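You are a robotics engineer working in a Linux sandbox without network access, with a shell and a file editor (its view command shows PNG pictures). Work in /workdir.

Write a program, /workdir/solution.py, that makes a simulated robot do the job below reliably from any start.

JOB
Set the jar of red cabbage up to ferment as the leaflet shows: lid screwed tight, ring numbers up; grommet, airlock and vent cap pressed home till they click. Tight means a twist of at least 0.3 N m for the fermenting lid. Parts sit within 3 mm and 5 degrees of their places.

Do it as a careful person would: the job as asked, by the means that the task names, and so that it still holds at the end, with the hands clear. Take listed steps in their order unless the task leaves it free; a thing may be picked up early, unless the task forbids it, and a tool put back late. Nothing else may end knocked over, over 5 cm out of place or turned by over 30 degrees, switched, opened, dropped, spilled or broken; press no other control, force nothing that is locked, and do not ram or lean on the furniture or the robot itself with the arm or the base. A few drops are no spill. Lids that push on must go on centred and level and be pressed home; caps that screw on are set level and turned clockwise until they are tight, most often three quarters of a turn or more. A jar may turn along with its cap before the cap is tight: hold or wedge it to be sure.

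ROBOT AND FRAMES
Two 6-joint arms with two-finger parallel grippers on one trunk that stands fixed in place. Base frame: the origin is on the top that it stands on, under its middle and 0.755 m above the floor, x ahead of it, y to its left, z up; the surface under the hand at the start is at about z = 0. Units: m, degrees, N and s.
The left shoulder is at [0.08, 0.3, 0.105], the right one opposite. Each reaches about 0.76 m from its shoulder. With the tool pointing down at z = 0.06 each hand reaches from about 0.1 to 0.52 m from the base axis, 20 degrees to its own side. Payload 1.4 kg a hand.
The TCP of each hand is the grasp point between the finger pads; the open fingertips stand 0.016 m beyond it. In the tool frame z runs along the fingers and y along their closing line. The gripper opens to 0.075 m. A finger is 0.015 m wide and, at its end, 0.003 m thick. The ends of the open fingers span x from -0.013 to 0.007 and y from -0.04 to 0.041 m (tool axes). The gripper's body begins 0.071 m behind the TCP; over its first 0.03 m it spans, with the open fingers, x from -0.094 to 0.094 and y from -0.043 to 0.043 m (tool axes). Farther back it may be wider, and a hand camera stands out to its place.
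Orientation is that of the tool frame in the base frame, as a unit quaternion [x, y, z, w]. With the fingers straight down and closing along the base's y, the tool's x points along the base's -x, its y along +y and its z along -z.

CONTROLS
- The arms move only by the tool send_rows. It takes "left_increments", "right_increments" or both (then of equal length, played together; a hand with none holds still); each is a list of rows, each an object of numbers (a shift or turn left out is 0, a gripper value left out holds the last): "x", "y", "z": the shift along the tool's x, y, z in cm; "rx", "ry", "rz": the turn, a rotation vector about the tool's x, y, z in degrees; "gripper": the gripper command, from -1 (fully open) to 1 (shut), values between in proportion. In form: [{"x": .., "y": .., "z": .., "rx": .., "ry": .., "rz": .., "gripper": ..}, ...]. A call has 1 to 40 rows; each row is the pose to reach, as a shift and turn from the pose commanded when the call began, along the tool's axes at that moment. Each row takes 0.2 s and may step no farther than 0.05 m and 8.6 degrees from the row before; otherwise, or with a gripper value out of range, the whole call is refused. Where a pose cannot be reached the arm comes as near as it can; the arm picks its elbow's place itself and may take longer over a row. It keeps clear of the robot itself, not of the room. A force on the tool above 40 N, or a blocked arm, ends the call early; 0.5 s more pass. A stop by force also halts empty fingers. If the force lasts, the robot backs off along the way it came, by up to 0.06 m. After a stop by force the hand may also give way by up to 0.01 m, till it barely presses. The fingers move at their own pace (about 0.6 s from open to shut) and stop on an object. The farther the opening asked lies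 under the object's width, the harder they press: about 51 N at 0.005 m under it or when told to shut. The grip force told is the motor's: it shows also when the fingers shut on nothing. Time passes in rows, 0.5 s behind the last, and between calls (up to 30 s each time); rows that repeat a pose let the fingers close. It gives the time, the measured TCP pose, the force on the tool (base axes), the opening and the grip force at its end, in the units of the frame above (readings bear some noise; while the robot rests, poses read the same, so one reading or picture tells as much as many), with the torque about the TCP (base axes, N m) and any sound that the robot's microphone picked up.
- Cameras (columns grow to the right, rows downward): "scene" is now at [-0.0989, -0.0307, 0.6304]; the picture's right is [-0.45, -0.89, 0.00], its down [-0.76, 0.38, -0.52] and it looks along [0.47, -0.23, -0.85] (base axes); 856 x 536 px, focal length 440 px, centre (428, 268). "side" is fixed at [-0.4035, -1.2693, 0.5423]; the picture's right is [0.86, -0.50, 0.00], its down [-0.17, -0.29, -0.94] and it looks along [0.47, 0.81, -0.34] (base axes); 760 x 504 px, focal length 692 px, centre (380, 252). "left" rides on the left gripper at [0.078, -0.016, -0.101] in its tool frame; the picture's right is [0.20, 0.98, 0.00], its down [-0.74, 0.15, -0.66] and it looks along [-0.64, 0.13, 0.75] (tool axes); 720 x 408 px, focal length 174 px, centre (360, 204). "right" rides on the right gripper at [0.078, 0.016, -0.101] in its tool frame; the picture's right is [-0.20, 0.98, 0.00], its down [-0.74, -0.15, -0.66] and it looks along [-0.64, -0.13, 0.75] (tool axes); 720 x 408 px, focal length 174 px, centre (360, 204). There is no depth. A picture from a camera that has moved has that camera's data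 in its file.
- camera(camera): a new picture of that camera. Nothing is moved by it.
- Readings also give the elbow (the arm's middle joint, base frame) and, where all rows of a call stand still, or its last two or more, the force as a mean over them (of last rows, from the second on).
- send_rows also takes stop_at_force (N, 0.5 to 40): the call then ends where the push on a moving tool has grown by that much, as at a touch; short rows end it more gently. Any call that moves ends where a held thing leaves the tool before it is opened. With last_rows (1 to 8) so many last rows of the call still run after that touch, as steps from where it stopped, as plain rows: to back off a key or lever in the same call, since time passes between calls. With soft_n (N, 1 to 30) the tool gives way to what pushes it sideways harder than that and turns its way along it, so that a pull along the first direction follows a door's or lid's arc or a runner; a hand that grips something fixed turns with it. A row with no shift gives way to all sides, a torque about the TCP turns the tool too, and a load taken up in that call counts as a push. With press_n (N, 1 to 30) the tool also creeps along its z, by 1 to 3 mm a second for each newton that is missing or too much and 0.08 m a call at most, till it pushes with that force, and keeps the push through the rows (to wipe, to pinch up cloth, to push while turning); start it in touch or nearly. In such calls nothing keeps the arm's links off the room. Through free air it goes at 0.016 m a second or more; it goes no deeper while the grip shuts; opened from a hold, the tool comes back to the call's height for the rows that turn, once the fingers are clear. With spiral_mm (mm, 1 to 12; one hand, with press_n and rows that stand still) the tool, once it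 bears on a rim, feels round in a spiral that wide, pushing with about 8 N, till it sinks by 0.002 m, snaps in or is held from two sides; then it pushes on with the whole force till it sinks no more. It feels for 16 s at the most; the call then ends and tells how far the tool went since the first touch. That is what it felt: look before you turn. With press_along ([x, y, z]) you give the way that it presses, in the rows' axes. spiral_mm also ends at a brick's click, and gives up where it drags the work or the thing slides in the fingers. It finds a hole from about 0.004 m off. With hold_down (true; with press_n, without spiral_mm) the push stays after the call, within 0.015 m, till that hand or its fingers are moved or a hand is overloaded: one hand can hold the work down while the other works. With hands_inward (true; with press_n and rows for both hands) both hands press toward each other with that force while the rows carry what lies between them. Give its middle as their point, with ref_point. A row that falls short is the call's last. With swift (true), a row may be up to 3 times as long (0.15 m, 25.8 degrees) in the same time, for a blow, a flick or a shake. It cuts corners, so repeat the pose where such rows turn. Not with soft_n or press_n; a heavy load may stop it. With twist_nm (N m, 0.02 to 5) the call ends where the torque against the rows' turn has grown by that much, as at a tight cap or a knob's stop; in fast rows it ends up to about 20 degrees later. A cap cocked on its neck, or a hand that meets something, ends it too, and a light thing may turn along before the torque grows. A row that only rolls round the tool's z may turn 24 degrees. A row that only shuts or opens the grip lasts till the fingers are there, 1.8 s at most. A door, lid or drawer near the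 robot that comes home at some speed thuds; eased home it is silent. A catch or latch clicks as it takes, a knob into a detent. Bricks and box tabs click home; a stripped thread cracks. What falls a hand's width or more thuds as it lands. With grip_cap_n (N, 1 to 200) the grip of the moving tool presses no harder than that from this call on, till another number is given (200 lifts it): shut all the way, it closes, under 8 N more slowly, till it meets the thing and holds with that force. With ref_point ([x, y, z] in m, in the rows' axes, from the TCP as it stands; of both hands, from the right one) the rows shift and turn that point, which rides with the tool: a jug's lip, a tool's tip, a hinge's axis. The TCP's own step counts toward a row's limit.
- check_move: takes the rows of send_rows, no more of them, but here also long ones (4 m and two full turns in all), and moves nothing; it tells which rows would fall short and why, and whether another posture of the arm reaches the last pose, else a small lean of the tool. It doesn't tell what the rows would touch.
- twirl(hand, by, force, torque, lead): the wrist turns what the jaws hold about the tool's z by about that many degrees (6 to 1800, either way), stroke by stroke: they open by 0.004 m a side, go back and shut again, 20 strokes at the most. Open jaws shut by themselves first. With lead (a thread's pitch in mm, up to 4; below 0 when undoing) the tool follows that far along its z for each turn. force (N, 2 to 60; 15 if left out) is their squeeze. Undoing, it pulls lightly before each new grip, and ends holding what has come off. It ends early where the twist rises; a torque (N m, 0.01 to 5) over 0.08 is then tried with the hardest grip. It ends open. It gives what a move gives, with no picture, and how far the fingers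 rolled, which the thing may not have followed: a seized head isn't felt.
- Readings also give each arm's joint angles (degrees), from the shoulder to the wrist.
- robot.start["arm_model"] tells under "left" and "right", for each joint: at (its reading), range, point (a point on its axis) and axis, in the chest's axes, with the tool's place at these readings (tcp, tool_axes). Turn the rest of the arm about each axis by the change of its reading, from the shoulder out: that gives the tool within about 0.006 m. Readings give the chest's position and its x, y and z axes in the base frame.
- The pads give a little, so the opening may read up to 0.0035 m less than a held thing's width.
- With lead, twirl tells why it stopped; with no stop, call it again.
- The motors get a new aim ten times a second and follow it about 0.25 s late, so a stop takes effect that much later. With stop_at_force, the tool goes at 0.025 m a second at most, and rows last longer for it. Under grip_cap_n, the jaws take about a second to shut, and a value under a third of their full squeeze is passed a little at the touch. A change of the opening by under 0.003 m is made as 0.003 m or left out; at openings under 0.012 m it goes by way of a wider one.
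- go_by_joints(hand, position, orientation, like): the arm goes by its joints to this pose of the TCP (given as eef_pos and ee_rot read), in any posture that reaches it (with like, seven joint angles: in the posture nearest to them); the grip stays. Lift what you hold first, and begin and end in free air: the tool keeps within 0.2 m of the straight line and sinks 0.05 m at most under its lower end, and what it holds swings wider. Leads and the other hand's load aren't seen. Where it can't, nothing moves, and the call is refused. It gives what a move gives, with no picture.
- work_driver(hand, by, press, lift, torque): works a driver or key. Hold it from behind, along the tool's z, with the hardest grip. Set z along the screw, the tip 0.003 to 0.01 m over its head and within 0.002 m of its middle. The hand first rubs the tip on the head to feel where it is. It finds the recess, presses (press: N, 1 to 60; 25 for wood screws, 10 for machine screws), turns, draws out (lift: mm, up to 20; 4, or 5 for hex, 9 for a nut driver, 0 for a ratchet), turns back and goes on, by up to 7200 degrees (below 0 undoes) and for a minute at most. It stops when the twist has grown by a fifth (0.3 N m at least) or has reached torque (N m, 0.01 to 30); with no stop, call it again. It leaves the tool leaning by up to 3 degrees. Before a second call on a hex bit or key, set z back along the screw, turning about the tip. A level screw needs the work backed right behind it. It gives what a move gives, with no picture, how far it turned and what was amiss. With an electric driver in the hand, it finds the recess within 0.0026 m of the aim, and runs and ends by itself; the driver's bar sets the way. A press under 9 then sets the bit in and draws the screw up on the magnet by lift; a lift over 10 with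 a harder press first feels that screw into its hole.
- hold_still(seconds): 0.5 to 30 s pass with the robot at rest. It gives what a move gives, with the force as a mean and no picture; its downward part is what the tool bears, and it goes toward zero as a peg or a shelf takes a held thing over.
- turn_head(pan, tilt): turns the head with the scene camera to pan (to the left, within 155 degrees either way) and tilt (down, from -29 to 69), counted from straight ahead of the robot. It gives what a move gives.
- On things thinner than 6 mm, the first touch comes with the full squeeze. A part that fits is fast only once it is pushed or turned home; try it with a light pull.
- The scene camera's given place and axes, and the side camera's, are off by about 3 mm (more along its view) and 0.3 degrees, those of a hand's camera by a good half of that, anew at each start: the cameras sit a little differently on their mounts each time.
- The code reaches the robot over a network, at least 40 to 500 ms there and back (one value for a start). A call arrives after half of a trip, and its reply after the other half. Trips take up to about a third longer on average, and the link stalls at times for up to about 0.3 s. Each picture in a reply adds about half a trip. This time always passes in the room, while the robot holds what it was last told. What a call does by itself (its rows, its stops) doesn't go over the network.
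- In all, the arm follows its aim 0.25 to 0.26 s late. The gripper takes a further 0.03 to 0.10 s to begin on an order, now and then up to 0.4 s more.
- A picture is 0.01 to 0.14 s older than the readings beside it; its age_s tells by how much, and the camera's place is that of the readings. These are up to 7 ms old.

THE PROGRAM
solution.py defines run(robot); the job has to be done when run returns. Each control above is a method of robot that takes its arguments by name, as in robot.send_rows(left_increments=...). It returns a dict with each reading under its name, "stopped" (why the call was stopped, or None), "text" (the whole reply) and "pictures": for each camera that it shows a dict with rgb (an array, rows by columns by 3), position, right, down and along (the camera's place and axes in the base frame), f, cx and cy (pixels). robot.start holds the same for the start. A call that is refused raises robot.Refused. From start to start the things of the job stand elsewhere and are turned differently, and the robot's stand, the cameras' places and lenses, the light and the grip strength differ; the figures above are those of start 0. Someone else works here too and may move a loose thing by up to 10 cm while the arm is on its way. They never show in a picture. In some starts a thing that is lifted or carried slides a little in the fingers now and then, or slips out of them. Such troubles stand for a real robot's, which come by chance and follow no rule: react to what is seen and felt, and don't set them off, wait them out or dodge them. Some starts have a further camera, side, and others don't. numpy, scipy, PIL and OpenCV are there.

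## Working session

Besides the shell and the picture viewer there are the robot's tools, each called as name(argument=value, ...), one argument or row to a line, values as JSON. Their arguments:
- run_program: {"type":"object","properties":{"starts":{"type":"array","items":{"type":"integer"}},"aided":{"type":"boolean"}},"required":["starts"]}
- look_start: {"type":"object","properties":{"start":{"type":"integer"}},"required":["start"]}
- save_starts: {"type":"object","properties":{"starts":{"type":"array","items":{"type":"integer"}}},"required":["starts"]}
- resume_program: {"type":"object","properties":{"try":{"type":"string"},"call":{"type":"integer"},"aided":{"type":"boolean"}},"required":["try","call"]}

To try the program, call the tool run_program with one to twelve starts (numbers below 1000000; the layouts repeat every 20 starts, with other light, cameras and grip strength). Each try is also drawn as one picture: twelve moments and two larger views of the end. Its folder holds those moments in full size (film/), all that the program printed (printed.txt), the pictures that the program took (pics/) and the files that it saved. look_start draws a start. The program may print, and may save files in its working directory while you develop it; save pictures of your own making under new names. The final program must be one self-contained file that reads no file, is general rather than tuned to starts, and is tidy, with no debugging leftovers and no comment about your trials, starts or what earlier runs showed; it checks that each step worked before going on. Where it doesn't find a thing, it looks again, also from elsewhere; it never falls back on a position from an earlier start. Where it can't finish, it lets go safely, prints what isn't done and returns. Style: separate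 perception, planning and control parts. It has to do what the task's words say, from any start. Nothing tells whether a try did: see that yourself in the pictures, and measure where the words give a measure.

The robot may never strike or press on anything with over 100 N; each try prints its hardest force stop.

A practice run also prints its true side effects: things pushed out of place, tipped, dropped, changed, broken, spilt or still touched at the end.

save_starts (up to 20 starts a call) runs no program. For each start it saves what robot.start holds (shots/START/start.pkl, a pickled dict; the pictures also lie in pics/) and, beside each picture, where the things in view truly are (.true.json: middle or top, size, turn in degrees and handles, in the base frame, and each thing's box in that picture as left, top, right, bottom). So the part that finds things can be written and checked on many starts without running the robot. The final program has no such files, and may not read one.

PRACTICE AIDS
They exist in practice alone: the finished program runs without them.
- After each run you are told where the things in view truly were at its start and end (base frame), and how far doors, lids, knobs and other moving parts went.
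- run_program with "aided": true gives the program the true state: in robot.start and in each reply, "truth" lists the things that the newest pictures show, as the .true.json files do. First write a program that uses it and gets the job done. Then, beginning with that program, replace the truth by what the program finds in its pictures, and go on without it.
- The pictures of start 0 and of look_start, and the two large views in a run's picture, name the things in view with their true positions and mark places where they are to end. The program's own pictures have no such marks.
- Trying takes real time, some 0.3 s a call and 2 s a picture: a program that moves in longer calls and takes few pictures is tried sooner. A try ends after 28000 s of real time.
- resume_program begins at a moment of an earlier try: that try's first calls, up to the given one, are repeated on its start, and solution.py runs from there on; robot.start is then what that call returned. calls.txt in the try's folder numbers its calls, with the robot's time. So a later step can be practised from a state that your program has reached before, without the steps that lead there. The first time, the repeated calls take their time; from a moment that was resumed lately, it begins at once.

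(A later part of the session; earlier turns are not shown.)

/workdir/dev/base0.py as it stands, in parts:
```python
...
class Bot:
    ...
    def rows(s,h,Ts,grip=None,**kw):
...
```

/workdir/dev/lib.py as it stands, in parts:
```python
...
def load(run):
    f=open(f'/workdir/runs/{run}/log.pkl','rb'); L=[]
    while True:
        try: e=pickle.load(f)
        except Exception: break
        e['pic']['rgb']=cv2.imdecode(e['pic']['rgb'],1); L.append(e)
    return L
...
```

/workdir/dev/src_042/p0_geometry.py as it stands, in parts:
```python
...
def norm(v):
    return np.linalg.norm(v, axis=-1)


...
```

```bash
cd /workdir; ls runs/043_start300 runs/043_start300/film; for d in runs/043_*; do echo "--- $d: $(wc -c < $d/printed.txt) bytes printed"; cat $d/printed.txt | head -5; done; head -12 runs/043_start300/calls.txt | cut -c1-220; cmp <(cat src/p*.py | grep -v '# DEV$') solution.py && echo "solution.py is the final build"
```

```text
runs/043_start300:
calls.txt
film
film.png
pics
printed.txt
solution.py

runs/043_start300/film:
00_0s.png
01_31s.png
02_84s.png
03_112s.png
04_141s.png
05_206s.png
06_259s.png
07_342s.png
08_431s.png
09_534s.png
10_740s.png
11_818s.png
--- runs/043_start300: 0 bytes printed
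--- runs/043_start301: 0 bytes printed
--- runs/043_start302: 0 bytes printed
--- runs/043_start305: 0 bytes printed
--- runs/043_start306: 0 bytes printed
--- runs/043_start308: 0 bytes printed
--- runs/043_start309: 0 bytes printed
--- runs/043_start310: 0 bytes printed
--- runs/043_start311: 0 bytes printed
--- runs/043_start312: 0 bytes printed
--- runs/043_start313: 0 bytes printed
--- runs/043_start314: 0 bytes printed
1 1.9 s go_by_joints
2 3.2 s go_by_joints
3 5.9 s send_rows
4 8.6 s send_rows
5 8.9 s camera
6 13.8 s send_rows
7 14.2 s camera
8 18.4 s send_rows
9 18.6 s camera
10 21.2 s send_rows
11 21.5 s camera
12 25.4 s send_rows
solution.py is the final build
```

View /workdir/runs/043_start300/film.png

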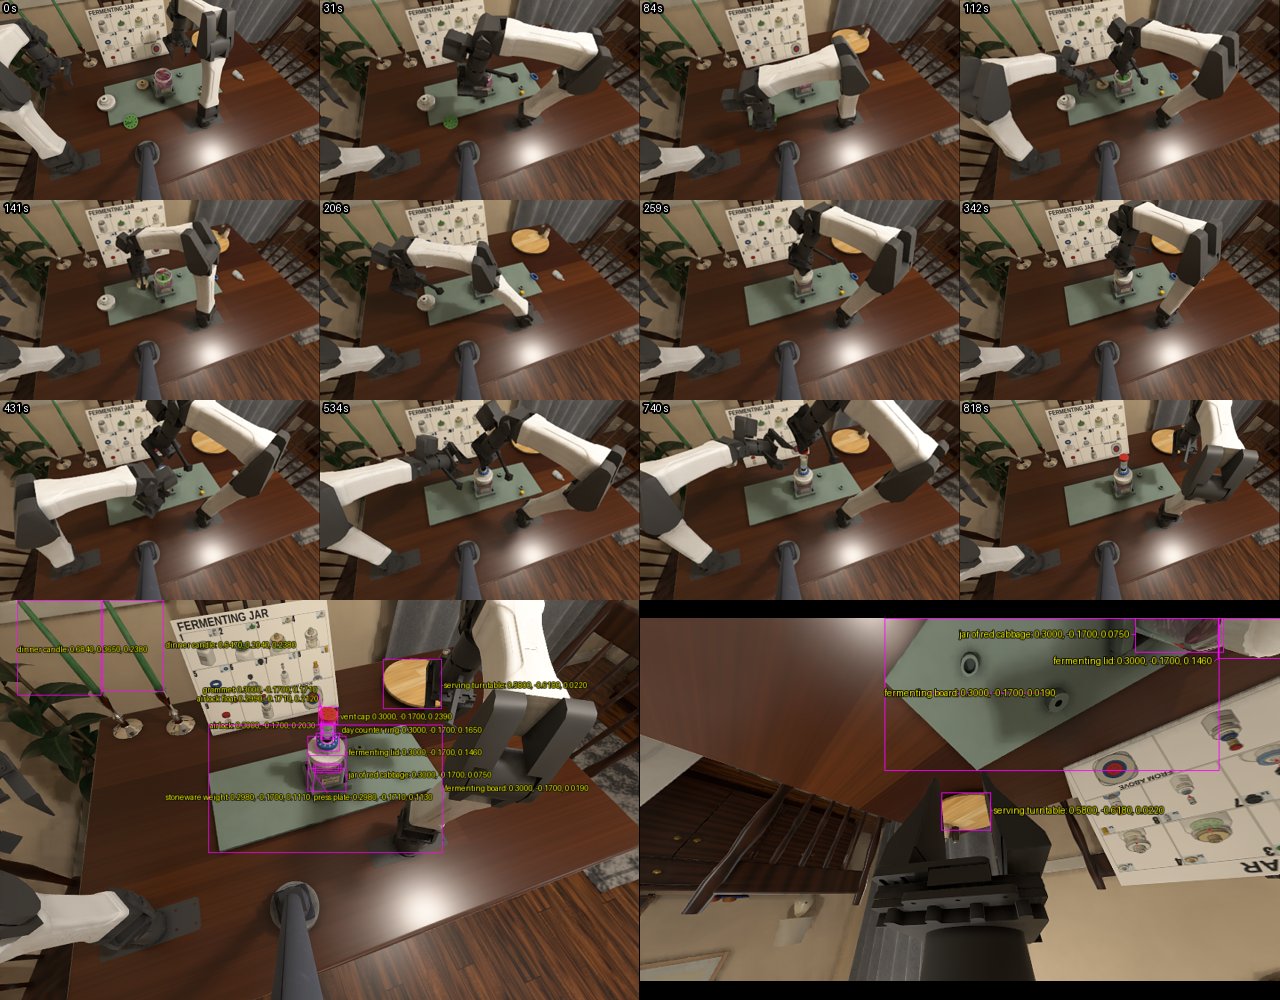

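```bash
cd /workdir && ls runs/043_start300/pics | head -8; ls runs/043_start300/pics | wc -l; ls runs/043_start300/pics | tail -12; f=$(ls runs/043_start300/pics/*.json | tail -1); cat $f | head -c 700; echo; cat runs/043_*/calls.txt | awk '{$1="";$2="";$3="";print}' | sort | uniq -c | sort -rn | head
```

```text
000_left.json
000_left.png
000_right.json
000_right.png
000_scene.json
000_scene.png
000_side.json
000_side.png
270
445_right.json
445_right.png
446_left.json
446_left.png
456_right.json
456_right.png
457_left.json
457_left.png
468_right.json
468_right.png
469_left.json
469_left.png
{"position": [0.1799, -0.0806, 0.3043], "right": [-0.496, 0.3877, -0.7769], "down": [0.0932, 0.9134, 0.3963], "along": [0.8632, 0.1242, -0.4892], "f": 173.8, "cx": 360.0, "cy": 204.0, "age_s": 0.037}
   3654    send_rows
   1638    camera
     24    go_by_joints
```

```bash
cd /workdir && mkdir -p v && cat > dev/ends.py <<'EOF'
"""montage of the finished jars of a batch: python3 dev/ends.py NNN start:x,y ..."""
import sys,glob,json,cv2,numpy as np
run=sys.argv[1]; rows=[]
def crop(f,c,r,size):
    j=json.load(open(f[:-4]+'.json')); R=np.array([j['right'],j['down'],j['along']]); eye=np.array(j['position'])
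    z=c-eye; d=np.linalg.norm(z); z/=d; x=np.cross(z,[0,0,1]); x/=np.linalg.norm(x); y=np.cross(z,x)
    K=np.array([[j['f'],0,j['cx']],[0,j['f'],j['cy']],[0,0,1]]); k=np.array([[size/2/r*d,0,size/2],[0,size/2/r*d,size/2],[0,0,1]])
    H=K@R@np.c_[x,y,z]@np.linalg.inv(k)
    return cv2.warpPerspective(cv2.imread(f),H,(size,size),flags=cv2.INTER_CUBIC|cv2.WARP_INVERSE_MAP)
for a in sys.argv[2:]:
    s,xy=a.split(':'); c=np.r_[[float(v) for v in xy.split(',')],.185]
    fs=sorted(glob.glob(f'/workdir/runs/{run}_start{s}/pics/*.png'))[-2:]
    ims=[crop(f,c,.075,250) for f in fs]; cv2.putText(ims[0],s,(4,18),0,.6,(0,255,255),2); rows.append(np.hstack(ims))
rows+=[np.zeros_like(rows[0])]*(-len(rows)%3)
cv2.imwrite(f'/workdir/v/ends{run}.png',np.vstack([np.hstack(rows[i:i+3]) for i in range(0,len(rows),3)]))
EOF
python3 dev/ends.py 043 300:.3,-.17 301:.3,-.07 302:.3,.03 305:.3,-.07 306:.25,-.02 308:.3,-.07 309:.3,-.02 310:.3,.03 311:.25,-.07 312:.3,.13 313:.3,-.07 314:.3,.13
```

```text
(no output)
```

View /workdir/v/ends043.png

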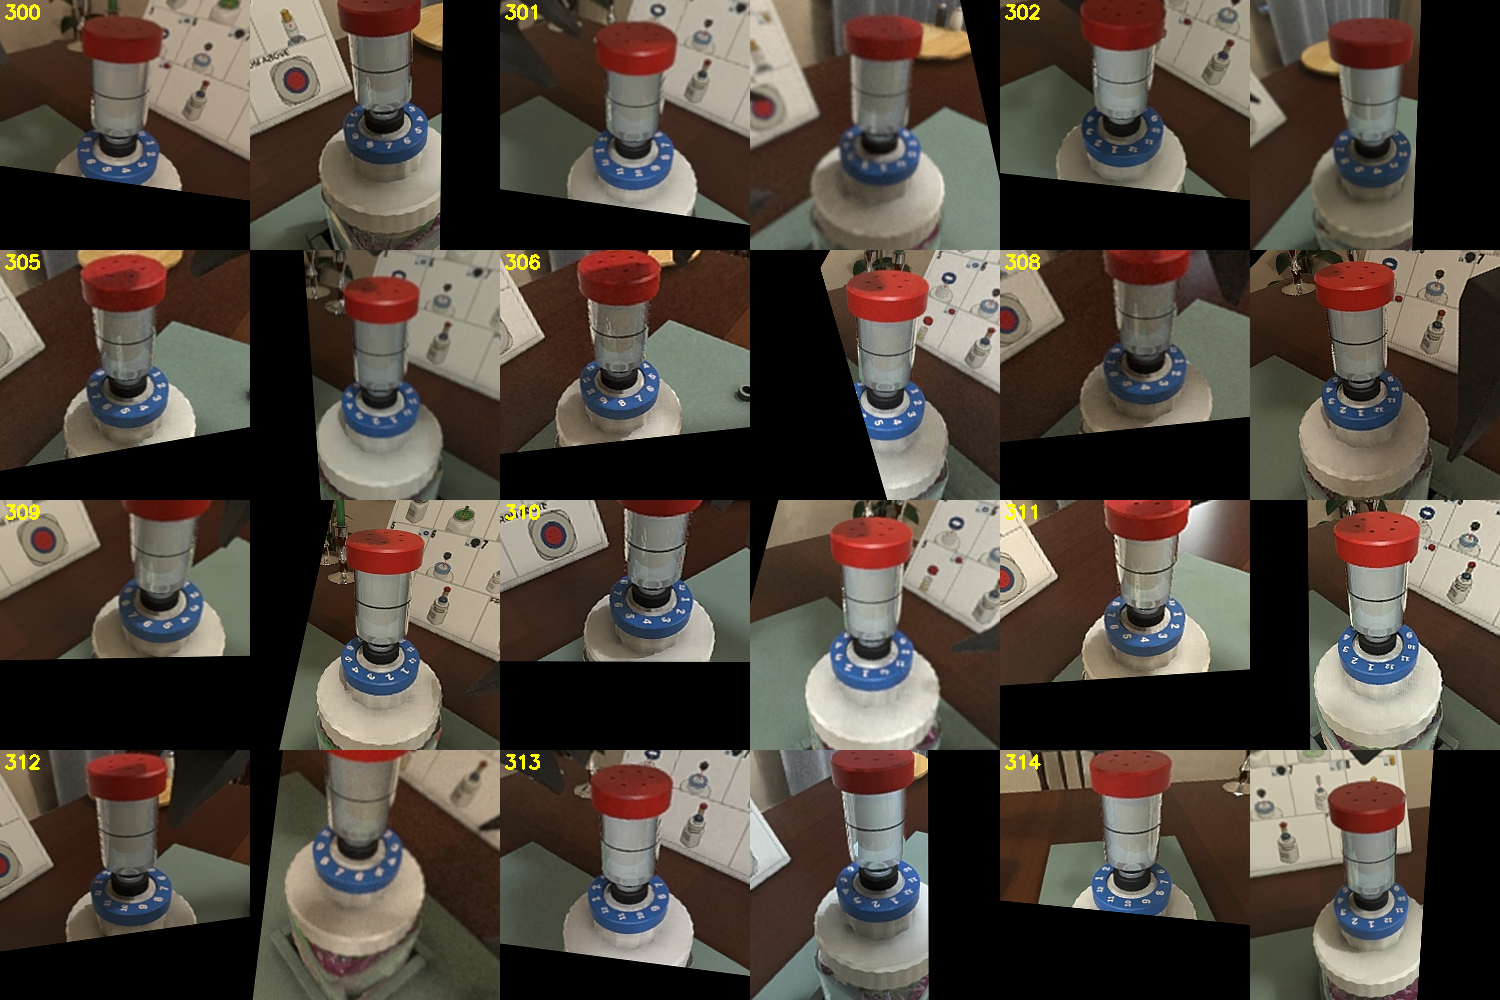

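```bash
cd /workdir && cp solution.py dev/final_043.py; echo "--- file access / prints / suspicious words"; grep -nE "open\(|pickle|import os|import sys|truth|print\(|TODO|FIXME|sleep|hold_still" solution.py; echo "--- words about trials"; grep -niE "\b(trial|layout|earlier run|start [0-9]|runs? [0-9]|practice|seen in run|sim)" solution.py; echo "--- comments"; grep -nE "#" solution.py | grep -v "# ====" ; echo "--- unused names"; python3 - <<'EOF'
import ast,re
s=open('solution.py').read(); t=ast.parse(s); names=set()
for n in ast.walk(t):
    if isinstance(n,(ast.FunctionDef,ast.ClassDef)): names.add(n.name)
for n in t.body:
    if isinstance(n,ast.Assign):
        for x in n.targets:
            names|={y.id for y in ast.walk(x) if isinstance(y,ast.Name)}
    if isinstance(n,(ast.Import,ast.ImportFrom)): names|={(a.asname or a.name) for a in n.names}
print([n for n in sorted(names) if len(re.findall(r'\b'+re.escape(n)+r'\b',s))<2 and not n.startswith('__')])
EOF
```

```text
--- file access / prints / suspicious words
2949:            print(f"The {self.part.name} is in its place and was pressed hard, but no click was heard.")
3002:        print(f"Not done: {', '.join(step.part.name for step in to_do)} ({trouble})")
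3007:        print(f"The hands are not clear: {trouble}")
--- words about trials
1439:    a, b = block.corners[np.array([(t[i - 1], t[i]) for t in ConvexHull(block.corners).simplices for i in range(3)]).T]
--- comments
21:# Geometry
175:# Models: the board and what is fixed to it
224:# Models: the parts
429:    #    part    base     finish   width tips          crown leans             squeeze entry seat  bore   play
450:# Models: the robot
458:# One finger in the tool frame, with its pad on y = 0 (mm).
463:HEEL = Block.box((-95, -50), (0, 25), (-72, -49))  # Only the finger on the tool's +y side has one.
470:PEDESTAL = Block.box((-47, 47), (-102, 102), (-105, -47))  # Under the foot of an arm.
691:# Perception: pictures and where they were taken from
957:# Perception: finding and measuring the parts
960:SWELL = 0.5  # Pixels by which blur and shading may make a whole outline look wider or narrower.
961:ALOFT = 70 * MM  # A part whose middle is higher than this lies in or on the jar, or is held.
1421:# Planning
1434:ROOMY, CRAMPED = (0.5 * MM, 2.5 * DEG), (-2 * MM, 1.2 * DEG)  # The least gap to things and angle to joint limits.
1957:# Control
2159:# The job
2172:THREAD = 6 * MM  # How far the lid sinks while it is screwed on.
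2180:SNAGS = (Trouble, ArithmeticError, LookupError, ValueError, cv2.error)  # A fit or a plan can also break down.
--- unused names
[]
```

```bash
cd /workdir && cat > dev/steps.py <<'EOF'
"""frames of several films side by side: python3 dev/steps.py NNN start ..."""
import sys,glob,cv2,numpy as np
rows=[]
for s in sys.argv[2:]:
    fs=sorted(glob.glob(f'/workdir/runs/{sys.argv[1]}_start{s}/film/*.png')); ims=[]
    for f in fs:
        im=cv2.imread(f); h,w=im.shape[:2]; im=cv2.resize(im[int(.12*h):int(.8*h),int(.2*w):int(.82*w)],(266,182),interpolation=cv2.INTER_AREA)
        cv2.putText(im,s+' '+f.split('_')[-1][:-4],(3,14),0,.45,(0,255,255),1); ims.append(im)
    rows+=[np.hstack(ims[:6]),np.hstack(ims[6:12])]
cv2.imwrite('/workdir/v/steps.png',np.vstack(rows))
EOF
python3 dev/steps.py 043 301 305 310 311; for d in runs/043_*; do echo "$(basename $d): calls $(wc -l < $d/calls.txt), scene pictures $(ls $d/pics/*_scene.png | wc -l): $(ls $d/pics/*_scene.png | sed -E 's/.*\/([0-9]+)_.*/\1/' | xargs)"; done
```

```text
043_start300: calls 426, scene pictures 5: 000 025 174 192 209
043_start301: calls 467, scene pictures 7: 000 025 202 219 235 300 320
043_start302: calls 444, scene pictures 5: 000 025 166 184 200
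043_start305: calls 433, scene pictures 6: 000 025 170 186 202 231
043_start306: calls 446, scene pictures 6: 000 025 166 183 200 230
043_start308: calls 441, scene pictures 6: 000 025 173 192 212 229
043_start309: calls 414, scene pictures 5: 000 025 174 192 210
043_start310: calls 441, scene pictures 7: 000 026 176 194 213 335 359
043_start311: calls 474, scene pictures 8: 000 025 172 189 208 383 409 415
043_start312: calls 432, scene pictures 7: 000 025 031 167 184 205 376
043_start313: calls 441, scene pictures 5: 000 025 194 212 230
043_start314: calls 457, scene pictures 6: 000 025 167 183 201 230
```

run_program(
  starts=[323,324,327,335,336,337,338,339,346,351],
  aided=false,
)

```text
start 323: the program ran to its end; ended at 821 s after 478 calls; force stops 0; side effects: none; picture: runs/044_start323/film.png
truly, at the start (base frame, m): press plate middle [0.278, 0.068, 0.033], turned -64.0 degrees; stoneware weight middle [0.401, 0.103, 0.028], turned -86.0 degrees; day counter ring middle [0.184, -0.242, 0.017], turned -108.0 degrees; airlock float middle [0.324, -0.245, 0.026], turned -108.0 degrees; fermenting lid middle [0.199, 0.187, 0.037], turned -85.0 degrees; grommet middle [0.315, -0.173, 0.021], turned -90.0 degrees; airlock middle [0.413, -0.305, 0.028], turned -59.0 degrees; vent cap middle [0.346, -0.32, 0.018], turned 99.0 degrees; jar of red cabbage middle [0.3, -0.07, 0.075], turned -90.0 degrees; candlestick middle [0.645, 0.319, 0.07], turned -73.0 degrees; dinner candle middle [0.645, 0.32, 0.238], turned 111.0 degrees; fermenting board middle [0.3, -0.07, 0.019], turned -90.0 degrees; candlestick middle [0.649, 0.474, 0.07], turned -83.0 degrees; dinner candle middle [0.649, 0.475, 0.238], turned 101.0 degrees; leaflet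 middle [0.665, 0.0, 0.133], turned -90.0 degrees
truly, at the end (base frame, m): press plate middle [0.299, -0.07, 0.113], turned -64.0 degrees; stoneware weight middle [0.299, -0.07, 0.111], turned -115.0 degrees; day counter ring middle [0.299, -0.071, 0.164], turned 6.0 degrees; airlock float middle [0.3, -0.069, 0.212], turned -75.0 degrees; fermenting lid middle [0.3, -0.07, 0.146], turned 124.0 degrees; grommet middle [0.3, -0.07, 0.171], turned -165.0 degrees; airlock middle [0.3, -0.07, 0.203], turned -160.0 degrees; vent cap middle [0.3, -0.07, 0.239], turned 156.0 degrees; jar of red cabbage middle [0.3, -0.07, 0.075], turned -93.0 degrees; fermenting board middle [0.3, -0.07, 0.019], turned -90.0 degrees; dinner candle middle [0.649, 0.475, 0.238], turned 101.0 degrees; dinner candle middle [0.645, 0.32, 0.238], turned 111.0 degrees; candlestick middle [0.649, 0.474, 0.07], turned -83.0 degrees; candlestick middle [0.645, 0.319, 0.07], turned -73.0 degrees
truly, parts that move: serving turntable turns from 0 (shut) to 360 (open) degrees: -0 at the start, -0 to -0 on the way, -0 at the end

start 324: the program ran to its end; ended at 828 s after 474 calls; force stops 0; side effects: none; picture: runs/044_start324/film.png
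truly, at the start (base frame, m): press plate middle [0.249, 0.131, 0.033], turned -105.0 degrees; stoneware weight middle [0.449, 0.099, 0.022], turned 23.0 degrees; day counter ring middle [0.309, -0.301, 0.012], turned 92.0 degrees; airlock float middle [0.401, -0.055, 0.026], turned 75.0 degrees; fermenting lid middle [0.256, 0.261, 0.037], turned -11.0 degrees; grommet middle [0.209, -0.225, 0.021], turned 174.0 degrees; airlock middle [0.415, 0.006, 0.028], turned 134.0 degrees; vent cap middle [0.354, -0.194, 0.018], turned 120.0 degrees; salt shaker middle [0.566, -0.511, 0.06], turned -123.0 degrees; jar of red cabbage middle [0.3, 0.03, 0.075], turned -90.0 degrees; serving turntable middle [0.645, -0.435, 0.022], turned to -0.0 degrees (shut 0.0, open 360.0); fermenting board middle [0.3, 0.03, 0.019], turned -90.0 degrees; candlestick middle [0.677, 0.407, 0.07], turned -111.0 degrees; dinner candle middle [0.677, 0.408, 0.238], turned 74.0 degrees; leaflet middle [0.665, 0.1, 0.133], turned -90.0 degrees; pepper shaker middle [0.609, -0.539, 0.06], turned -123.0 degrees
truly, at the end (base frame, m): press plate middle [0.3, 0.027, 0.113], turned -96.0 degrees; stoneware weight middle [0.3, 0.026, 0.111], turned -1.0 degrees; day counter ring middle [0.299, 0.029, 0.164], turned -117.0 degrees; airlock float middle [0.299, 0.03, 0.212], turned 90.0 degrees; fermenting lid middle [0.3, 0.029, 0.146], turned 138.0 degrees; grommet middle [0.3, 0.029, 0.171], turned 172.0 degrees; airlock middle [0.3, 0.029, 0.203], turned -110.0 degrees; vent cap middle [0.3, 0.029, 0.239], turned 160.0 degrees; salt shaker middle [0.566, -0.511, 0.06], turned -123.0 degrees; pepper shaker middle [0.609, -0.539, 0.06], turned -123.0 degrees; jar of red cabbage middle [0.3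, 0.029, 0.075], turned -94.0 degrees; dinner candle middle [0.677, 0.408, 0.238], turned 74.0 degrees; fermenting board middle [0.3, 0.029, 0.019], turned -90.0 degrees; serving turntable middle [0.645, -0.435, 0.022], turned to -0.0 degrees (shut 0.0, open 360.0)
truly, parts that move: serving turntable turns from 0 (shut) to 360 (open) degrees: -0 at the start, -0 to -0 on the way, -0 at the end

start 327: the program ran to its end; ended at 832 s after 498 calls; force stops 0; side effects: none; picture: runs/044_start327/film.png
truly, at the start (base frame, m): press plate middle [0.245, 0.065, 0.033], turned -90.0 degrees; stoneware weight middle [0.429, -0.016, 0.025], turned -123.0 degrees; day counter ring middle [0.171, -0.194, 0.014], turned 113.0 degrees; airlock float middle [0.312, -0.266, 0.026], turned -111.0 degrees; fermenting lid middle [0.233, 0.179, 0.037], turned -66.0 degrees; grommet middle [0.186, -0.127, 0.021], turned 5.0 degrees; airlock middle [0.483, -0.216, 0.016], turned -20.0 degrees; vent cap middle [0.395, -0.104, 0.018], turned -15.0 degrees; jar of red cabbage middle [0.3, -0.07, 0.075], turned -90.0 degrees; dinner candle middle [0.649, 0.305, 0.238], turned 66.0 degrees; candlestick middle [0.649, 0.304, 0.07], turned -118.0 degrees; fermenting board middle [0.3, -0.07, 0.019], turned -90.0 degrees; serving turntable middle [0.65, -0.512, 0.022], turned to -0.0 degrees (shut 0.0, open 360.0); dinner candle middle [0.7, 0.489, 0.238], turned 98.0 degrees; candlestick middle [0.701, 0.488, 0.07], turned -86.0 degrees; leaflet middle [0.665, 0.0, 0.133], turned -90.0 degrees
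truly, at the end (base frame, m): press plate middle [0.3, -0.069, 0.113], turned -105.0 degrees; stoneware weight middle [0.299, -0.07, 0.111], turned -146.0 degrees; day counter ring middle [0.301, -0.07, 0.164], turned 44.0 degrees; airlock float middle [0.3, -0.068, 0.212], turned -75.0 degrees; fermenting lid middle [0.3, -0.07, 0.146], turned 141.0 degrees; grommet middle [0.3, -0.07, 0.171], turned 17.0 degrees; airlock middle [0.3, -0.07, 0.203], turned 21.0 degrees; vent cap middle [0.3, -0.07, 0.239], turned -88.0 degrees; jar of red cabbage middle [0.3, -0.07, 0.075], turned -94.0 degrees; fermenting board middle [0.3, -0.07, 0.019], turned -90.0 degrees; dinner candle middle [0.649, 0.305, 0.238], turned 66.0 degrees; serving turntable middle [0.65, -0.512, 0.022], turned to -0.0 degrees (shut 0.0, open 360.0); candlestick middle [0.649, 0.304, 0.07], turned -118.0 degrees
truly, parts that move: serving turntable turns from 0 (shut) to 360 (open) degrees: -0 at the start, -0 to -0 on the way, -0 at the end

start 335: the program ran to its end; ended at 648 s after 426 calls; force stops 0; side effects: none; picture: runs/044_start335/film.png
truly, at the start (base frame, m): press plate middle [0.182, 0.165, 0.033], turned -31.0 degrees; stoneware weight middle [0.388, 0.041, 0.028], turned 89.0 degrees; day counter ring middle [0.402, -0.117, 0.017], turned -9.0 degrees; airlock float middle [0.359, -0.294, 0.026], turned 113.0 degrees; fermenting lid middle [0.308, 0.234, 0.037], turned -66.0 degrees; grommet middle [0.365, -0.244, 0.021], turned -7.0 degrees; airlock middle [0.257, -0.219, 0.028], turned 175.0 degrees; vent cap middle [0.265, -0.404, 0.006], turned 62.0 degrees; jar of red cabbage middle [0.3, -0.07, 0.075], turned -90.0 degrees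; candlestick middle [0.642, 0.295, 0.07], turned -63.0 degrees; dinner candle middle [0.641, 0.296, 0.238], turned 121.0 degrees; fermenting board middle [0.3, -0.07, 0.019], turned -90.0 degrees; candlestick middle [0.645, 0.461, 0.07], turned -93.0 degrees; dinner candle middle [0.645, 0.462, 0.238], turned 91.0 degrees; serving turntable middle [0.638, -0.537, 0.022], turned to -0.0 degrees (shut 0.0, open 360.0); leaflet middle [0.665, 0.0, 0.133], turned -90.0 degrees
truly, at the end (base frame, m): press plate middle [0.3, -0.07, 0.113], turned -56.0 degrees; stoneware weight middle [0.299, -0.07, 0.111], turned 58.0 degrees; day counter ring middle [0.299, -0.07, 0.165], turned -38.0 degrees; airlock float middle [0.299, -0.07, 0.212], turned 149.0 degrees; fermenting lid middle [0.3, -0.07, 0.146], turned 125.0 degrees; grommet middle [0.3, -0.07, 0.171], turned -3.0 degrees; airlock middle [0.3, -0.07, 0.203], turned -150.0 degrees; vent cap middle [0.3, -0.07, 0.239], turned -174.0 degrees; jar of red cabbage middle [0.3, -0.07, 0.075], turned -91.0 degrees; fermenting board middle [0.3, -0.07, 0.019], turned -90.0 degrees; dinner candle middle [0.645, 0.462, 0.238], turned 91.0 degrees; dinner candle middle [0.641, 0.296, 0.238], turned 121.0 degrees; candlestick middle [0.645, 0.461, 0.07], turned -93.0 degrees; candlestick middle [0.642, 0.295, 0.07], turned -63.0 degrees; serving turntable middle [0.638, -0.537, 0.022], turned to -0.0 degrees (shut 0.0, open 360.0)
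truly, parts that move: serving turntable turns from 0 (shut) to 360 (open) degrees: -0 at the start, -0 to -0 on the way, -0 at the end

start 336: the program ran to its end; ended at 829 s after 457 calls; force stops 0; side effects: none; picture: runs/044_start336/film.png
truly, at the start (base frame, m): press plate middle [0.285, -0.083, 0.033], turned 24.0 degrees; stoneware weight middle [0.4, 0.153, 0.028], turned -164.0 degrees; day counter ring middle [0.411, -0.143, 0.017], turned -176.0 degrees; airlock float middle [0.161, -0.218, 0.01], turned -55.0 degrees; fermenting lid middle [0.28, 0.314, 0.037], turned -140.0 degrees; grommet middle [0.44, -0.012, 0.009], turned -77.0 degrees; airlock middle [0.376, -0.264, 0.028], turned -48.0 degrees; vent cap middle [0.303, -0.18, 0.018], turned 179.0 degrees; serving turntable middle [0.568, -0.433, 0.022], turned to -0.0 degrees (shut 0.0, open 360.0); jar of red cabbage middle [0.3, 0.03, 0.075], turned -90.0 degrees; salt shaker middle [0.558, -0.542, 0.06], turned -82.0 degrees; fermenting board middle [0.3, 0.03, 0.019], turned -90.0 degrees; candlestick middle [0.65, 0.455, 0.07], turned -105.0 degrees; dinner candle middle [0.65, 0.457, 0.238], turned 79.0 degrees; pepper shaker middle [0.609, -0.535, 0.06], turned -82.0 degrees; leaflet middle [0.665, 0.1, 0.133], turned -90.0 degrees
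truly, at the end (base frame, m): press plate middle [0.3, 0.029, 0.113], turned 10.0 degrees; stoneware weight middle [0.301, 0.029, 0.111], turned 166.0 degrees; day counter ring middle [0.3, 0.03, 0.165], turned -143.0 degrees; airlock float middle [0.301, 0.028, 0.212], turned 114.0 degrees; fermenting lid middle [0.3, 0.03, 0.146], turned 55.0 degrees; grommet middle [0.3, 0.03, 0.171], turned -53.0 degrees; airlock middle [0.3, 0.03, 0.203], turned -106.0 degrees; vent cap middle [0.3, 0.03, 0.239], turned -161.0 degrees; serving turntable middle [0.568, -0.433, 0.022], turned to -0.0 degrees (shut 0.0, open 360.0); salt shaker middle [0.558, -0.542, 0.06], turned -82.0 degrees; dinner candle middle [0.65, 0.457, 0.238], turned 79.0 degrees; pepper shaker middle [0.609, -0.535, 0.06], turned -82.0 degrees; jar of red cabbage middle [0.3, 0.03, 0.075], turned -92.0 degrees; fermenting board middle [0.3, 0.03, 0.019], turned -90.0 degrees; dinner candle middle [0.638, 0.586, 0.238], turned 91.0 degrees; candlestick middle [0.65, 0.455, 0.07], turned -105.0 degrees
truly, parts that move: serving turntable turns from 0 (shut) to 360 (open) degrees: -0 at the start, -0 to -0 on the way, -0 at the end

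start 337: the program ran to its end; ended at 689 s after 442 calls; force stops 0; side effects: none; picture: runs/044_start337/film.png
truly, at the start (base frame, m): press plate middle [0.194, 0.181, 0.033], turned 12.0 degrees; stoneware weight middle [0.427, 0.179, 0.026], turned 158.0 degrees; day counter ring middle [0.275, -0.18, 0.017], turned 48.0 degrees; airlock float middle [0.363, -0.118, 0.026], turned 180.0 degrees; fermenting lid middle [0.306, 0.284, 0.037], turned 113.0 degrees; grommet middle [0.254, -0.31, 0.021], turned -100.0 degrees; airlock middle [0.443, -0.11, 0.02], turned -79.0 degrees; vent cap middle [0.181, -0.137, 0.018], turned 113.0 degrees; candlestick middle [0.658, 0.373, 0.07], turned -80.0 degrees; dinner candle middle [0.657, 0.374, 0.238], turned 104.0 degrees; jar of red cabbage middle [0.3, -0.02, 0.075], turned -90.0 degrees; fermenting board middle [0.3, -0.02, 0.019], turned -90.0 degrees; leaflet middle [0.665, 0.05, 0.133], turned -90.0 degrees; candlestick middle [0.656, 0.533, 0.07], turned -93.0 degrees; dinner candle middle [0.656, 0.534, 0.238], turned 92.0 degrees; serving turntable middle [0.671, -0.519, 0.022], turned to -0.0 degrees (shut 0.0, open 360.0)
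truly, at the end (base frame, m): press plate middle [0.3, -0.02, 0.113], turned -18.0 degrees; stoneware weight middle [0.3, -0.019, 0.111], turned 106.0 degrees; day counter ring middle [0.3, -0.02, 0.164], turned 61.0 degrees; airlock float middle [0.3, -0.019, 0.212], turned 160.0 degrees; fermenting lid middle [0.3, -0.02, 0.146], turned -70.0 degrees; grommet middle [0.3, -0.02, 0.171], turned -100.0 degrees; airlock middle [0.3, -0.02, 0.203], turned -104.0 degrees; vent cap middle [0.3, -0.02, 0.239], turned 134.0 degrees; dinner candle middle [0.657, 0.374, 0.238], turned 104.0 degrees; dinner candle middle [0.656, 0.534, 0.238], turned 92.0 degrees; jar of red cabbage middle [0.3, -0.02, 0.075], turned -93.0 degrees; candlestick middle [0.658, 0.373, 0.07], turned -80.0 degrees; fermenting board middle [0.3, -0.02, 0.019], turned -90.0 degrees
truly, parts that move: serving turntable turns from 0 (shut) to 360 (open) degrees: -0 at the start, -0 to -0 on the way, -0 at the end

start 338: the program ran to its end; ended at 744 s after 458 calls; force stops 0; side effects: none; picture: runs/044_start338/film.png
truly, at the start (base frame, m): press plate middle [0.31, -0.122, 0.033], turned -71.0 degrees; stoneware weight middle [0.413, 0.109, 0.028], turned -107.0 degrees; day counter ring middle [0.21, -0.064, 0.017], turned 6.0 degrees; airlock float middle [0.208, 0.027, 0.026], turned -161.0 degrees; fermenting lid middle [0.234, 0.324, 0.037], turned 35.0 degrees; grommet middle [0.196, -0.165, 0.021], turned -115.0 degrees; airlock middle [0.409, -0.263, 0.028], turned -79.0 degrees; vent cap middle [0.424, -0.161, 0.016], turned -171.0 degrees; candlestick middle [0.641, 0.401, 0.07], turned -62.0 degrees; dinner candle middle [0.64, 0.402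, 0.238], turned 123.0 degrees; jar of red cabbage middle [0.3, 0.03, 0.075], turned -90.0 degrees; fermenting board middle [0.3, 0.03, 0.019], turned -90.0 degrees; leaflet middle [0.665, 0.1, 0.133], turned -90.0 degrees; serving turntable middle [0.67, -0.513, 0.022], turned to -0.0 degrees (shut 0.0, open 360.0); salt shaker middle [0.646, -0.621, 0.06], turned -89.0 degrees; candlestick middle [0.689, 0.573, 0.07], turned -85.0 degrees
truly, at the end (base frame, m): press plate middle [0.3, 0.03, 0.113], turned -48.0 degrees; stoneware weight middle [0.3, 0.03, 0.111], turned -134.0 degrees; day counter ring middle [0.3, 0.03, 0.164], turned 11.0 degrees; airlock float middle [0.301, 0.031, 0.212], turned -147.0 degrees; fermenting lid middle [0.3, 0.03, 0.146], turned -100.0 degrees; grommet middle [0.3, 0.03, 0.171], turned -118.0 degrees; airlock middle [0.3, 0.03, 0.203], turned -115.0 degrees; vent cap middle [0.3, 0.03, 0.239], turned -133.0 degrees; dinner candle middle [0.64, 0.402, 0.238], turned 123.0 degrees; jar of red cabbage middle [0.3, 0.03, 0.075], turned -93.0 degrees; candlestick middle [0.641, 0.401, 0.07], turned -62.0 degrees; fermenting board middle [0.3, 0.03, 0.019], turned -90.0 degrees
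truly, parts that move: serving turntable turns from 0 (shut) to 360 (open) degrees: -0 at the start, -0 to -0 on the way, -0 at the end

start 339: the program ran to its end; ended at 922 s after 471 calls; force stops 0; side effects: none; picture: runs/044_start339/film.png
truly, at the start (base frame, m): press plate middle [0.138, 0.196, 0.033], turned -178.0 degrees; stoneware weight middle [0.269, 0.087, 0.028], turned -64.0 degrees; day counter ring middle [0.351, -0.123, 0.017], turned 90.0 degrees; airlock float middle [0.383, -0.058, 0.014], turned 93.0 degrees; fermenting lid middle [0.25, 0.225, 0.037], turned -90.0 degrees; grommet middle [0.159, -0.256, 0.021], turned 77.0 degrees; airlock middle [0.343, -0.304, 0.028], turned -14.0 degrees; vent cap middle [0.224, -0.343, 0.013], turned -175.0 degrees; candlestick middle [0.631, 0.366, 0.07], turned -107.0 degrees; dinner candle middle [0.631, 0.367, 0.238], turned 78.0 degrees; jar of red cabbage middle [0.25, -0.02, 0.075], turned -90.0 degrees; leaflet middle [0.615, 0.05, 0.133], turned -90.0 degrees; serving turntable middle [0.591, -0.541, 0.022], turned to -0.0 degrees (shut 0.0, open 360.0); fermenting board middle [0.25, -0.02, 0.019], turned -90.0 degrees; candlestick middle [0.655, 0.513, 0.07], turned -88.0 degrees; dinner candle middle [0.654, 0.515, 0.238], turned 96.0 degrees
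truly, at the end (base frame, m): press plate middle [0.25, -0.019, 0.113], turned 104.0 degrees; stoneware weight middle [0.25, -0.018, 0.111], turned -30.0 degrees; day counter ring middle [0.25, -0.02, 0.165], turned 100.0 degrees; airlock float middle [0.251, -0.02, 0.212], turned 124.0 degrees; fermenting lid middle [0.25, -0.02, 0.146], turned 64.0 degrees; grommet middle [0.25, -0.02, 0.171], turned 133.0 degrees; airlock middle [0.25, -0.02, 0.203], turned 166.0 degrees; vent cap middle [0.25, -0.02, 0.239], turned -28.0 degrees; dinner candle middle [0.631, 0.367, 0.238], turned 78.0 degrees; serving turntable middle [0.591, -0.541, 0.022], turned to -0.0 degrees (shut 0.0, open 360.0); jar of red cabbage middle [0.25, -0.02, 0.075], turned -95.0 degrees; dinner candle middle [0.654, 0.515, 0.238], turned 96.0 degrees; salt shaker middle [0.569, -0.649, 0.06], turned -89.0 degrees; candlestick middle [0.631, 0.366, 0.07], turned -107.0 degrees; fermenting board middle [0.25, -0.02, 0.019], turned -90.0 degrees
truly, parts that move: serving turntable turns from 0 (shut) to 360 (open) degrees: -0 at the start, -0 to -0 on the way, -0 at the end

start 346: the program ran to its end; ended at 884 s after 469 calls; force stops 0; side effects: none; picture: runs/044_start346/film.png
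truly, at the start (base frame, m): press plate middle [0.133, 0.166, 0.033], turned 6.0 degrees; stoneware weight middle [0.39, 0.106, 0.023], turned 62.0 degrees; day counter ring middle [0.159, -0.265, 0.017], turned -23.0 degrees; airlock float middle [0.225, -0.231, 0.026], turned 130.0 degrees; fermenting lid middle [0.263, 0.305, 0.034], turned 54.0 degrees; grommet middle [0.384, -0.107, 0.011], turned 106.0 degrees; airlock middle [0.253, -0.124, 0.028], turned 120.0 degrees; vent cap middle [0.323, -0.283, 0.018], turned -134.0 degrees; candlestick middle [0.617, 0.379, 0.07], turned -106.0 degrees; dinner candle middle [0.617, 0.38, 0.238], turned 78.0 degrees; jar of red cabbage middle [0.25, -0.02, 0.075], turned -90.0 degrees; leaflet middle [0.615, 0.05, 0.133], turned -90.0 degrees; fermenting board middle [0.25, -0.02, 0.019], turned -90.0 degrees; candlestick middle [0.629, 0.519, 0.07], turned -103.0 degrees; dinner candle middle [0.629, 0.52, 0.238], turned 81.0 degrees; serving turntable middle [0.585, -0.609, 0.022], turned to -0.0 degrees (shut 0.0, open 360.0)
truly, at the end (base frame, m): press plate middle [0.25, -0.02, 0.113], turned -32.0 degrees; stoneware weight middle [0.249, -0.019, 0.111], turned 7.0 degrees; day counter ring middle [0.25, -0.019, 0.164], turned -106.0 degrees; airlock float middle [0.251, -0.02, 0.212], turned 121.0 degrees; fermenting lid middle [0.25, -0.02, 0.146], turned 175.0 degrees; grommet middle [0.25, -0.02, 0.171], turned 107.0 degrees; airlock middle [0.25, -0.02, 0.203], turned -114.0 degrees; vent cap middle [0.25, -0.02, 0.239], turned -86.0 degrees; dinner candle middle [0.617, 0.38, 0.238], turned 78.0 degrees; dinner candle middle [0.629, 0.52, 0.238], turned 81.0 degrees; candlestick middle [0.617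, 0.379, 0.07], turned -106.0 degrees; jar of red cabbage middle [0.25, -0.02, 0.075], turned -93.0 degrees; candlestick middle [0.629, 0.519, 0.07], turned -103.0 degrees; serving turntable middle [0.585, -0.609, 0.022], turned to -0.0 degrees (shut 0.0, open 360.0); fermenting board middle [0.25, -0.02, 0.019], turned -90.0 degrees
truly, parts that move: serving turntable turns from 0 (shut) to 360 (open) degrees: -0 at the start, -0 to -0 on the way, -0 at the end

start 351: the program ran to its end; ended at 995 s after 571 calls; force stops 0; side effects: none; picture: runs/044_start351/film.png
truly, at the start (base frame, m): press plate middle [0.15, 0.141, 0.033], turned -177.0 degrees; stoneware weight middle [0.385, 0.067, 0.024], turned 161.0 degrees; day counter ring middle [0.376, -0.2, 0.015], turned 75.0 degrees; airlock float middle [0.148, -0.365, 0.026], turned -86.0 degrees; fermenting lid middle [0.25, 0.175, 0.037], turned -90.0 degrees; grommet middle [0.306, -0.242, 0.021], turned -66.0 degrees; airlock middle [0.329, -0.474, 0.016], turned 117.0 degrees; vent cap middle [0.387, -0.324, 0.012], turned -20.0 degrees; candlestick middle [0.596, 0.314, 0.07], turned -115.0 degrees; dinner candle middle [0.597, 0.315, 0.238], turned 70.0 degrees; jar of red cabbage middle [0.25, -0.07, 0.075], turned -90.0 degrees; fermenting board middle [0.25, -0.07, 0.019], turned -90.0 degrees; candlestick middle [0.647, 0.462, 0.07], turned -95.0 degrees; dinner candle middle [0.647, 0.464, 0.238], turned 89.0 degrees; leaflet middle [0.615, 0.0, 0.133], turned -90.0 degrees; serving turntable middle [0.602, -0.625, 0.022], turned to -0.0 degrees (shut 0.0, open 360.0)
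truly, at the end (base frame, m): press plate middle [0.249, -0.07, 0.113], turned 152.0 degrees; stoneware weight middle [0.249, -0.07, 0.111], turned 150.0 degrees; day counter ring middle [0.25, -0.071, 0.164], turned 100.0 degrees; airlock float middle [0.251, -0.07, 0.212], turned 169.0 degrees; fermenting lid middle [0.25, -0.07, 0.146], turned 128.0 degrees; grommet middle [0.25, -0.07, 0.171], turned 67.0 degrees; airlock middle [0.25, -0.07, 0.203], turned -68.0 degrees; vent cap middle [0.25, -0.07, 0.239], turned 37.0 degrees; dinner candle middle [0.597, 0.315, 0.238], turned 70.0 degrees; jar of red cabbage middle [0.25, -0.07, 0.075], turned -95.0 degrees; fermenting board middle [0.25, -0.07, 0.019], turned -90.0 degrees; candlestick middle [0.596, 0.314, 0.07], turned -115.0 degrees; dinner candle middle [0.647, 0.464, 0.238], turned 89.0 degrees; candlestick middle [0.647, 0.462, 0.07], turned -95.0 degrees; serving turntable middle [0.602, -0.625, 0.022], turned to -0.0 degrees (shut 0.0, open 360.0)
truly, parts that move: serving turntable turns from 0 (shut) to 360 (open) degrees: -0 at the start, -0 to -0 on the way, -0 at the end
```

```bash
cd /workdir; cat runs/044_*/printed.txt | head; for f in dev/t84.py dev/t85.py dev/t86.py; do echo "## $f"; cat $f; done; ls runs/044_start324/pics/*.png | sed -E 's/.*\///; s/.png//' | xargs | cut -c1-900
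```

```text
## dev/t84.py
"""truth trace of parts: t84.py RUN part,part"""
import sys,pickle,numpy as np
def recs(run):
    f=open(f'/workdir/runs/{run}/log.pkl','rb')
    while True:
        try: yield pickle.load(f)
        except EOFError: return
for run in sys.argv[2:]:
    last=None; print('---',run)
    for n,r in enumerate(recs(run)):
        t=r['truth']; b=np.r_[t['fermenting board']['centre'][:2],0]
        now=[(tuple(np.round((np.array(t[k]['centre'])-b)*1000).astype(int).tolist()),t[k]['yaw']) for p in sys.argv[1].split(',') for k in t if k.endswith(p)]
        key=[x[0] for x in now]
        if key!=last and now[0][0][2]>100 : print(n,r['tag'],r['cam'],'t=%.0f'%r['last']['clock'],now)
        last=key
## dev/t85.py
"""shift of the jar's contents during the lid step"""
import sys,pickle,numpy as np,glob,re
def recs(run):
    f=open(f'{run}/log.pkl','rb')
    while True:
        try: yield pickle.load(f)
        except Exception: return
for run in sorted(sum((glob.glob('/workdir/runs/%s_*'%p) for p in sys.argv[1:]),[])):
    rows=[]
    for r in recs(run):
        t=r['truth']; b=np.r_[t['fermenting board']['centre'][:2],0]
        try: rows.append((r['tag'],*[np.round((np.array(t[k]['centre'])-b)*1000) for k in('press plate','stoneware weight','jar of red cabbage','fermenting lid')]))
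        except KeyError: pass
    L=[x for x in rows if x[0]=='fermenting lid']
    if not L or rows[-1][4][2]>147 or rows[-1][4][2]<140: continue
    rel=lambda x:(x[1]+x[2])[:2]/2-x[3][:2]
    ent=next(x for x in L if 140<x[4][2]<155); txt=open(run+'/log.txt').read(); sec=txt.split('== fermenting lid')[1].split('\n== ')[0]
    print(run.split('/')[-1],'before',rel(L[0]),'entered',rel(ent)-rel(L[0]),'screwed',rel(L[-1])-rel(ent),'later',rel(rows[-1])-rel(L[-1]),'final',rows[-1][1][:2],rows[-1][2][:2],'lowered',sec.count('lowered'),re.findall(r'lowered.*',sec)[-1][8:60])
## dev/t86.py
"""trace of one part's true place with the hands' places: t86.py RUN part"""
import sys,pickle,numpy as np
np.set_printoptions(suppress=True,precision=0,linewidth=200)
def recs(run):
    f=open(f'/workdir/runs/{run}/log.pkl','rb')
    while True:
        try: yield pickle.load(f)
        except EOFError: return
last=None
for n,r in enumerate(recs(sys.argv[1])):
    t=r['truth'].get(sys.argv[2]); 
    if not t: continue
    key=tuple(np.round(np.array(t['centre'])*1000))
    if key!=last or len(sys.argv)>3 and int(sys.argv[3])<=n<=int(sys.argv[4]):
        L=r['last']; print(n,r['tag'],r['cam'],'t=%.0f'%L['clock'],'at',t['at'],key,t['yaw'],t['tilt'],'L',np.array(L['left_eef_pos'])*1000,'R',np.array(L['right_eef_pos'])*1000)
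    last=key
000_left 000_right 000_scene 000_side 006_left 009_left 011_left 014_left 016_right 019_right 021_right 024_right 025_scene 029_right 032_right 034_right 042_right 050_left 053_left 055_left 058_left 060_right 063_right 065_right 068_right 069_scene 073_left 075_left 077_left 085_left 086_right 090_left 091_right 094_left 095_right 097_left 098_right 105_left 106_right 110_left 111_right 116_left 118_left 121_left 131_left 132_right 134_left 135_right 140_left 141_right 143_left 144_right 150_left 151_right 156_left 157_right 162_left 164_left 166_left 172_left 173_right 177_left 178_right 184_left 185_right 189_left 190_right 208_left 209_scene 224_left 225_scene 240_left 241_scene 259_left 260_scene 266_left 267_right 272_right 274_right 276_right 283_right 284_left 286_right 287_left 293_right 294_left 298_right 299_left 304_right 305_left 309_right 310_scene 314_left 316_left 318_lef
```

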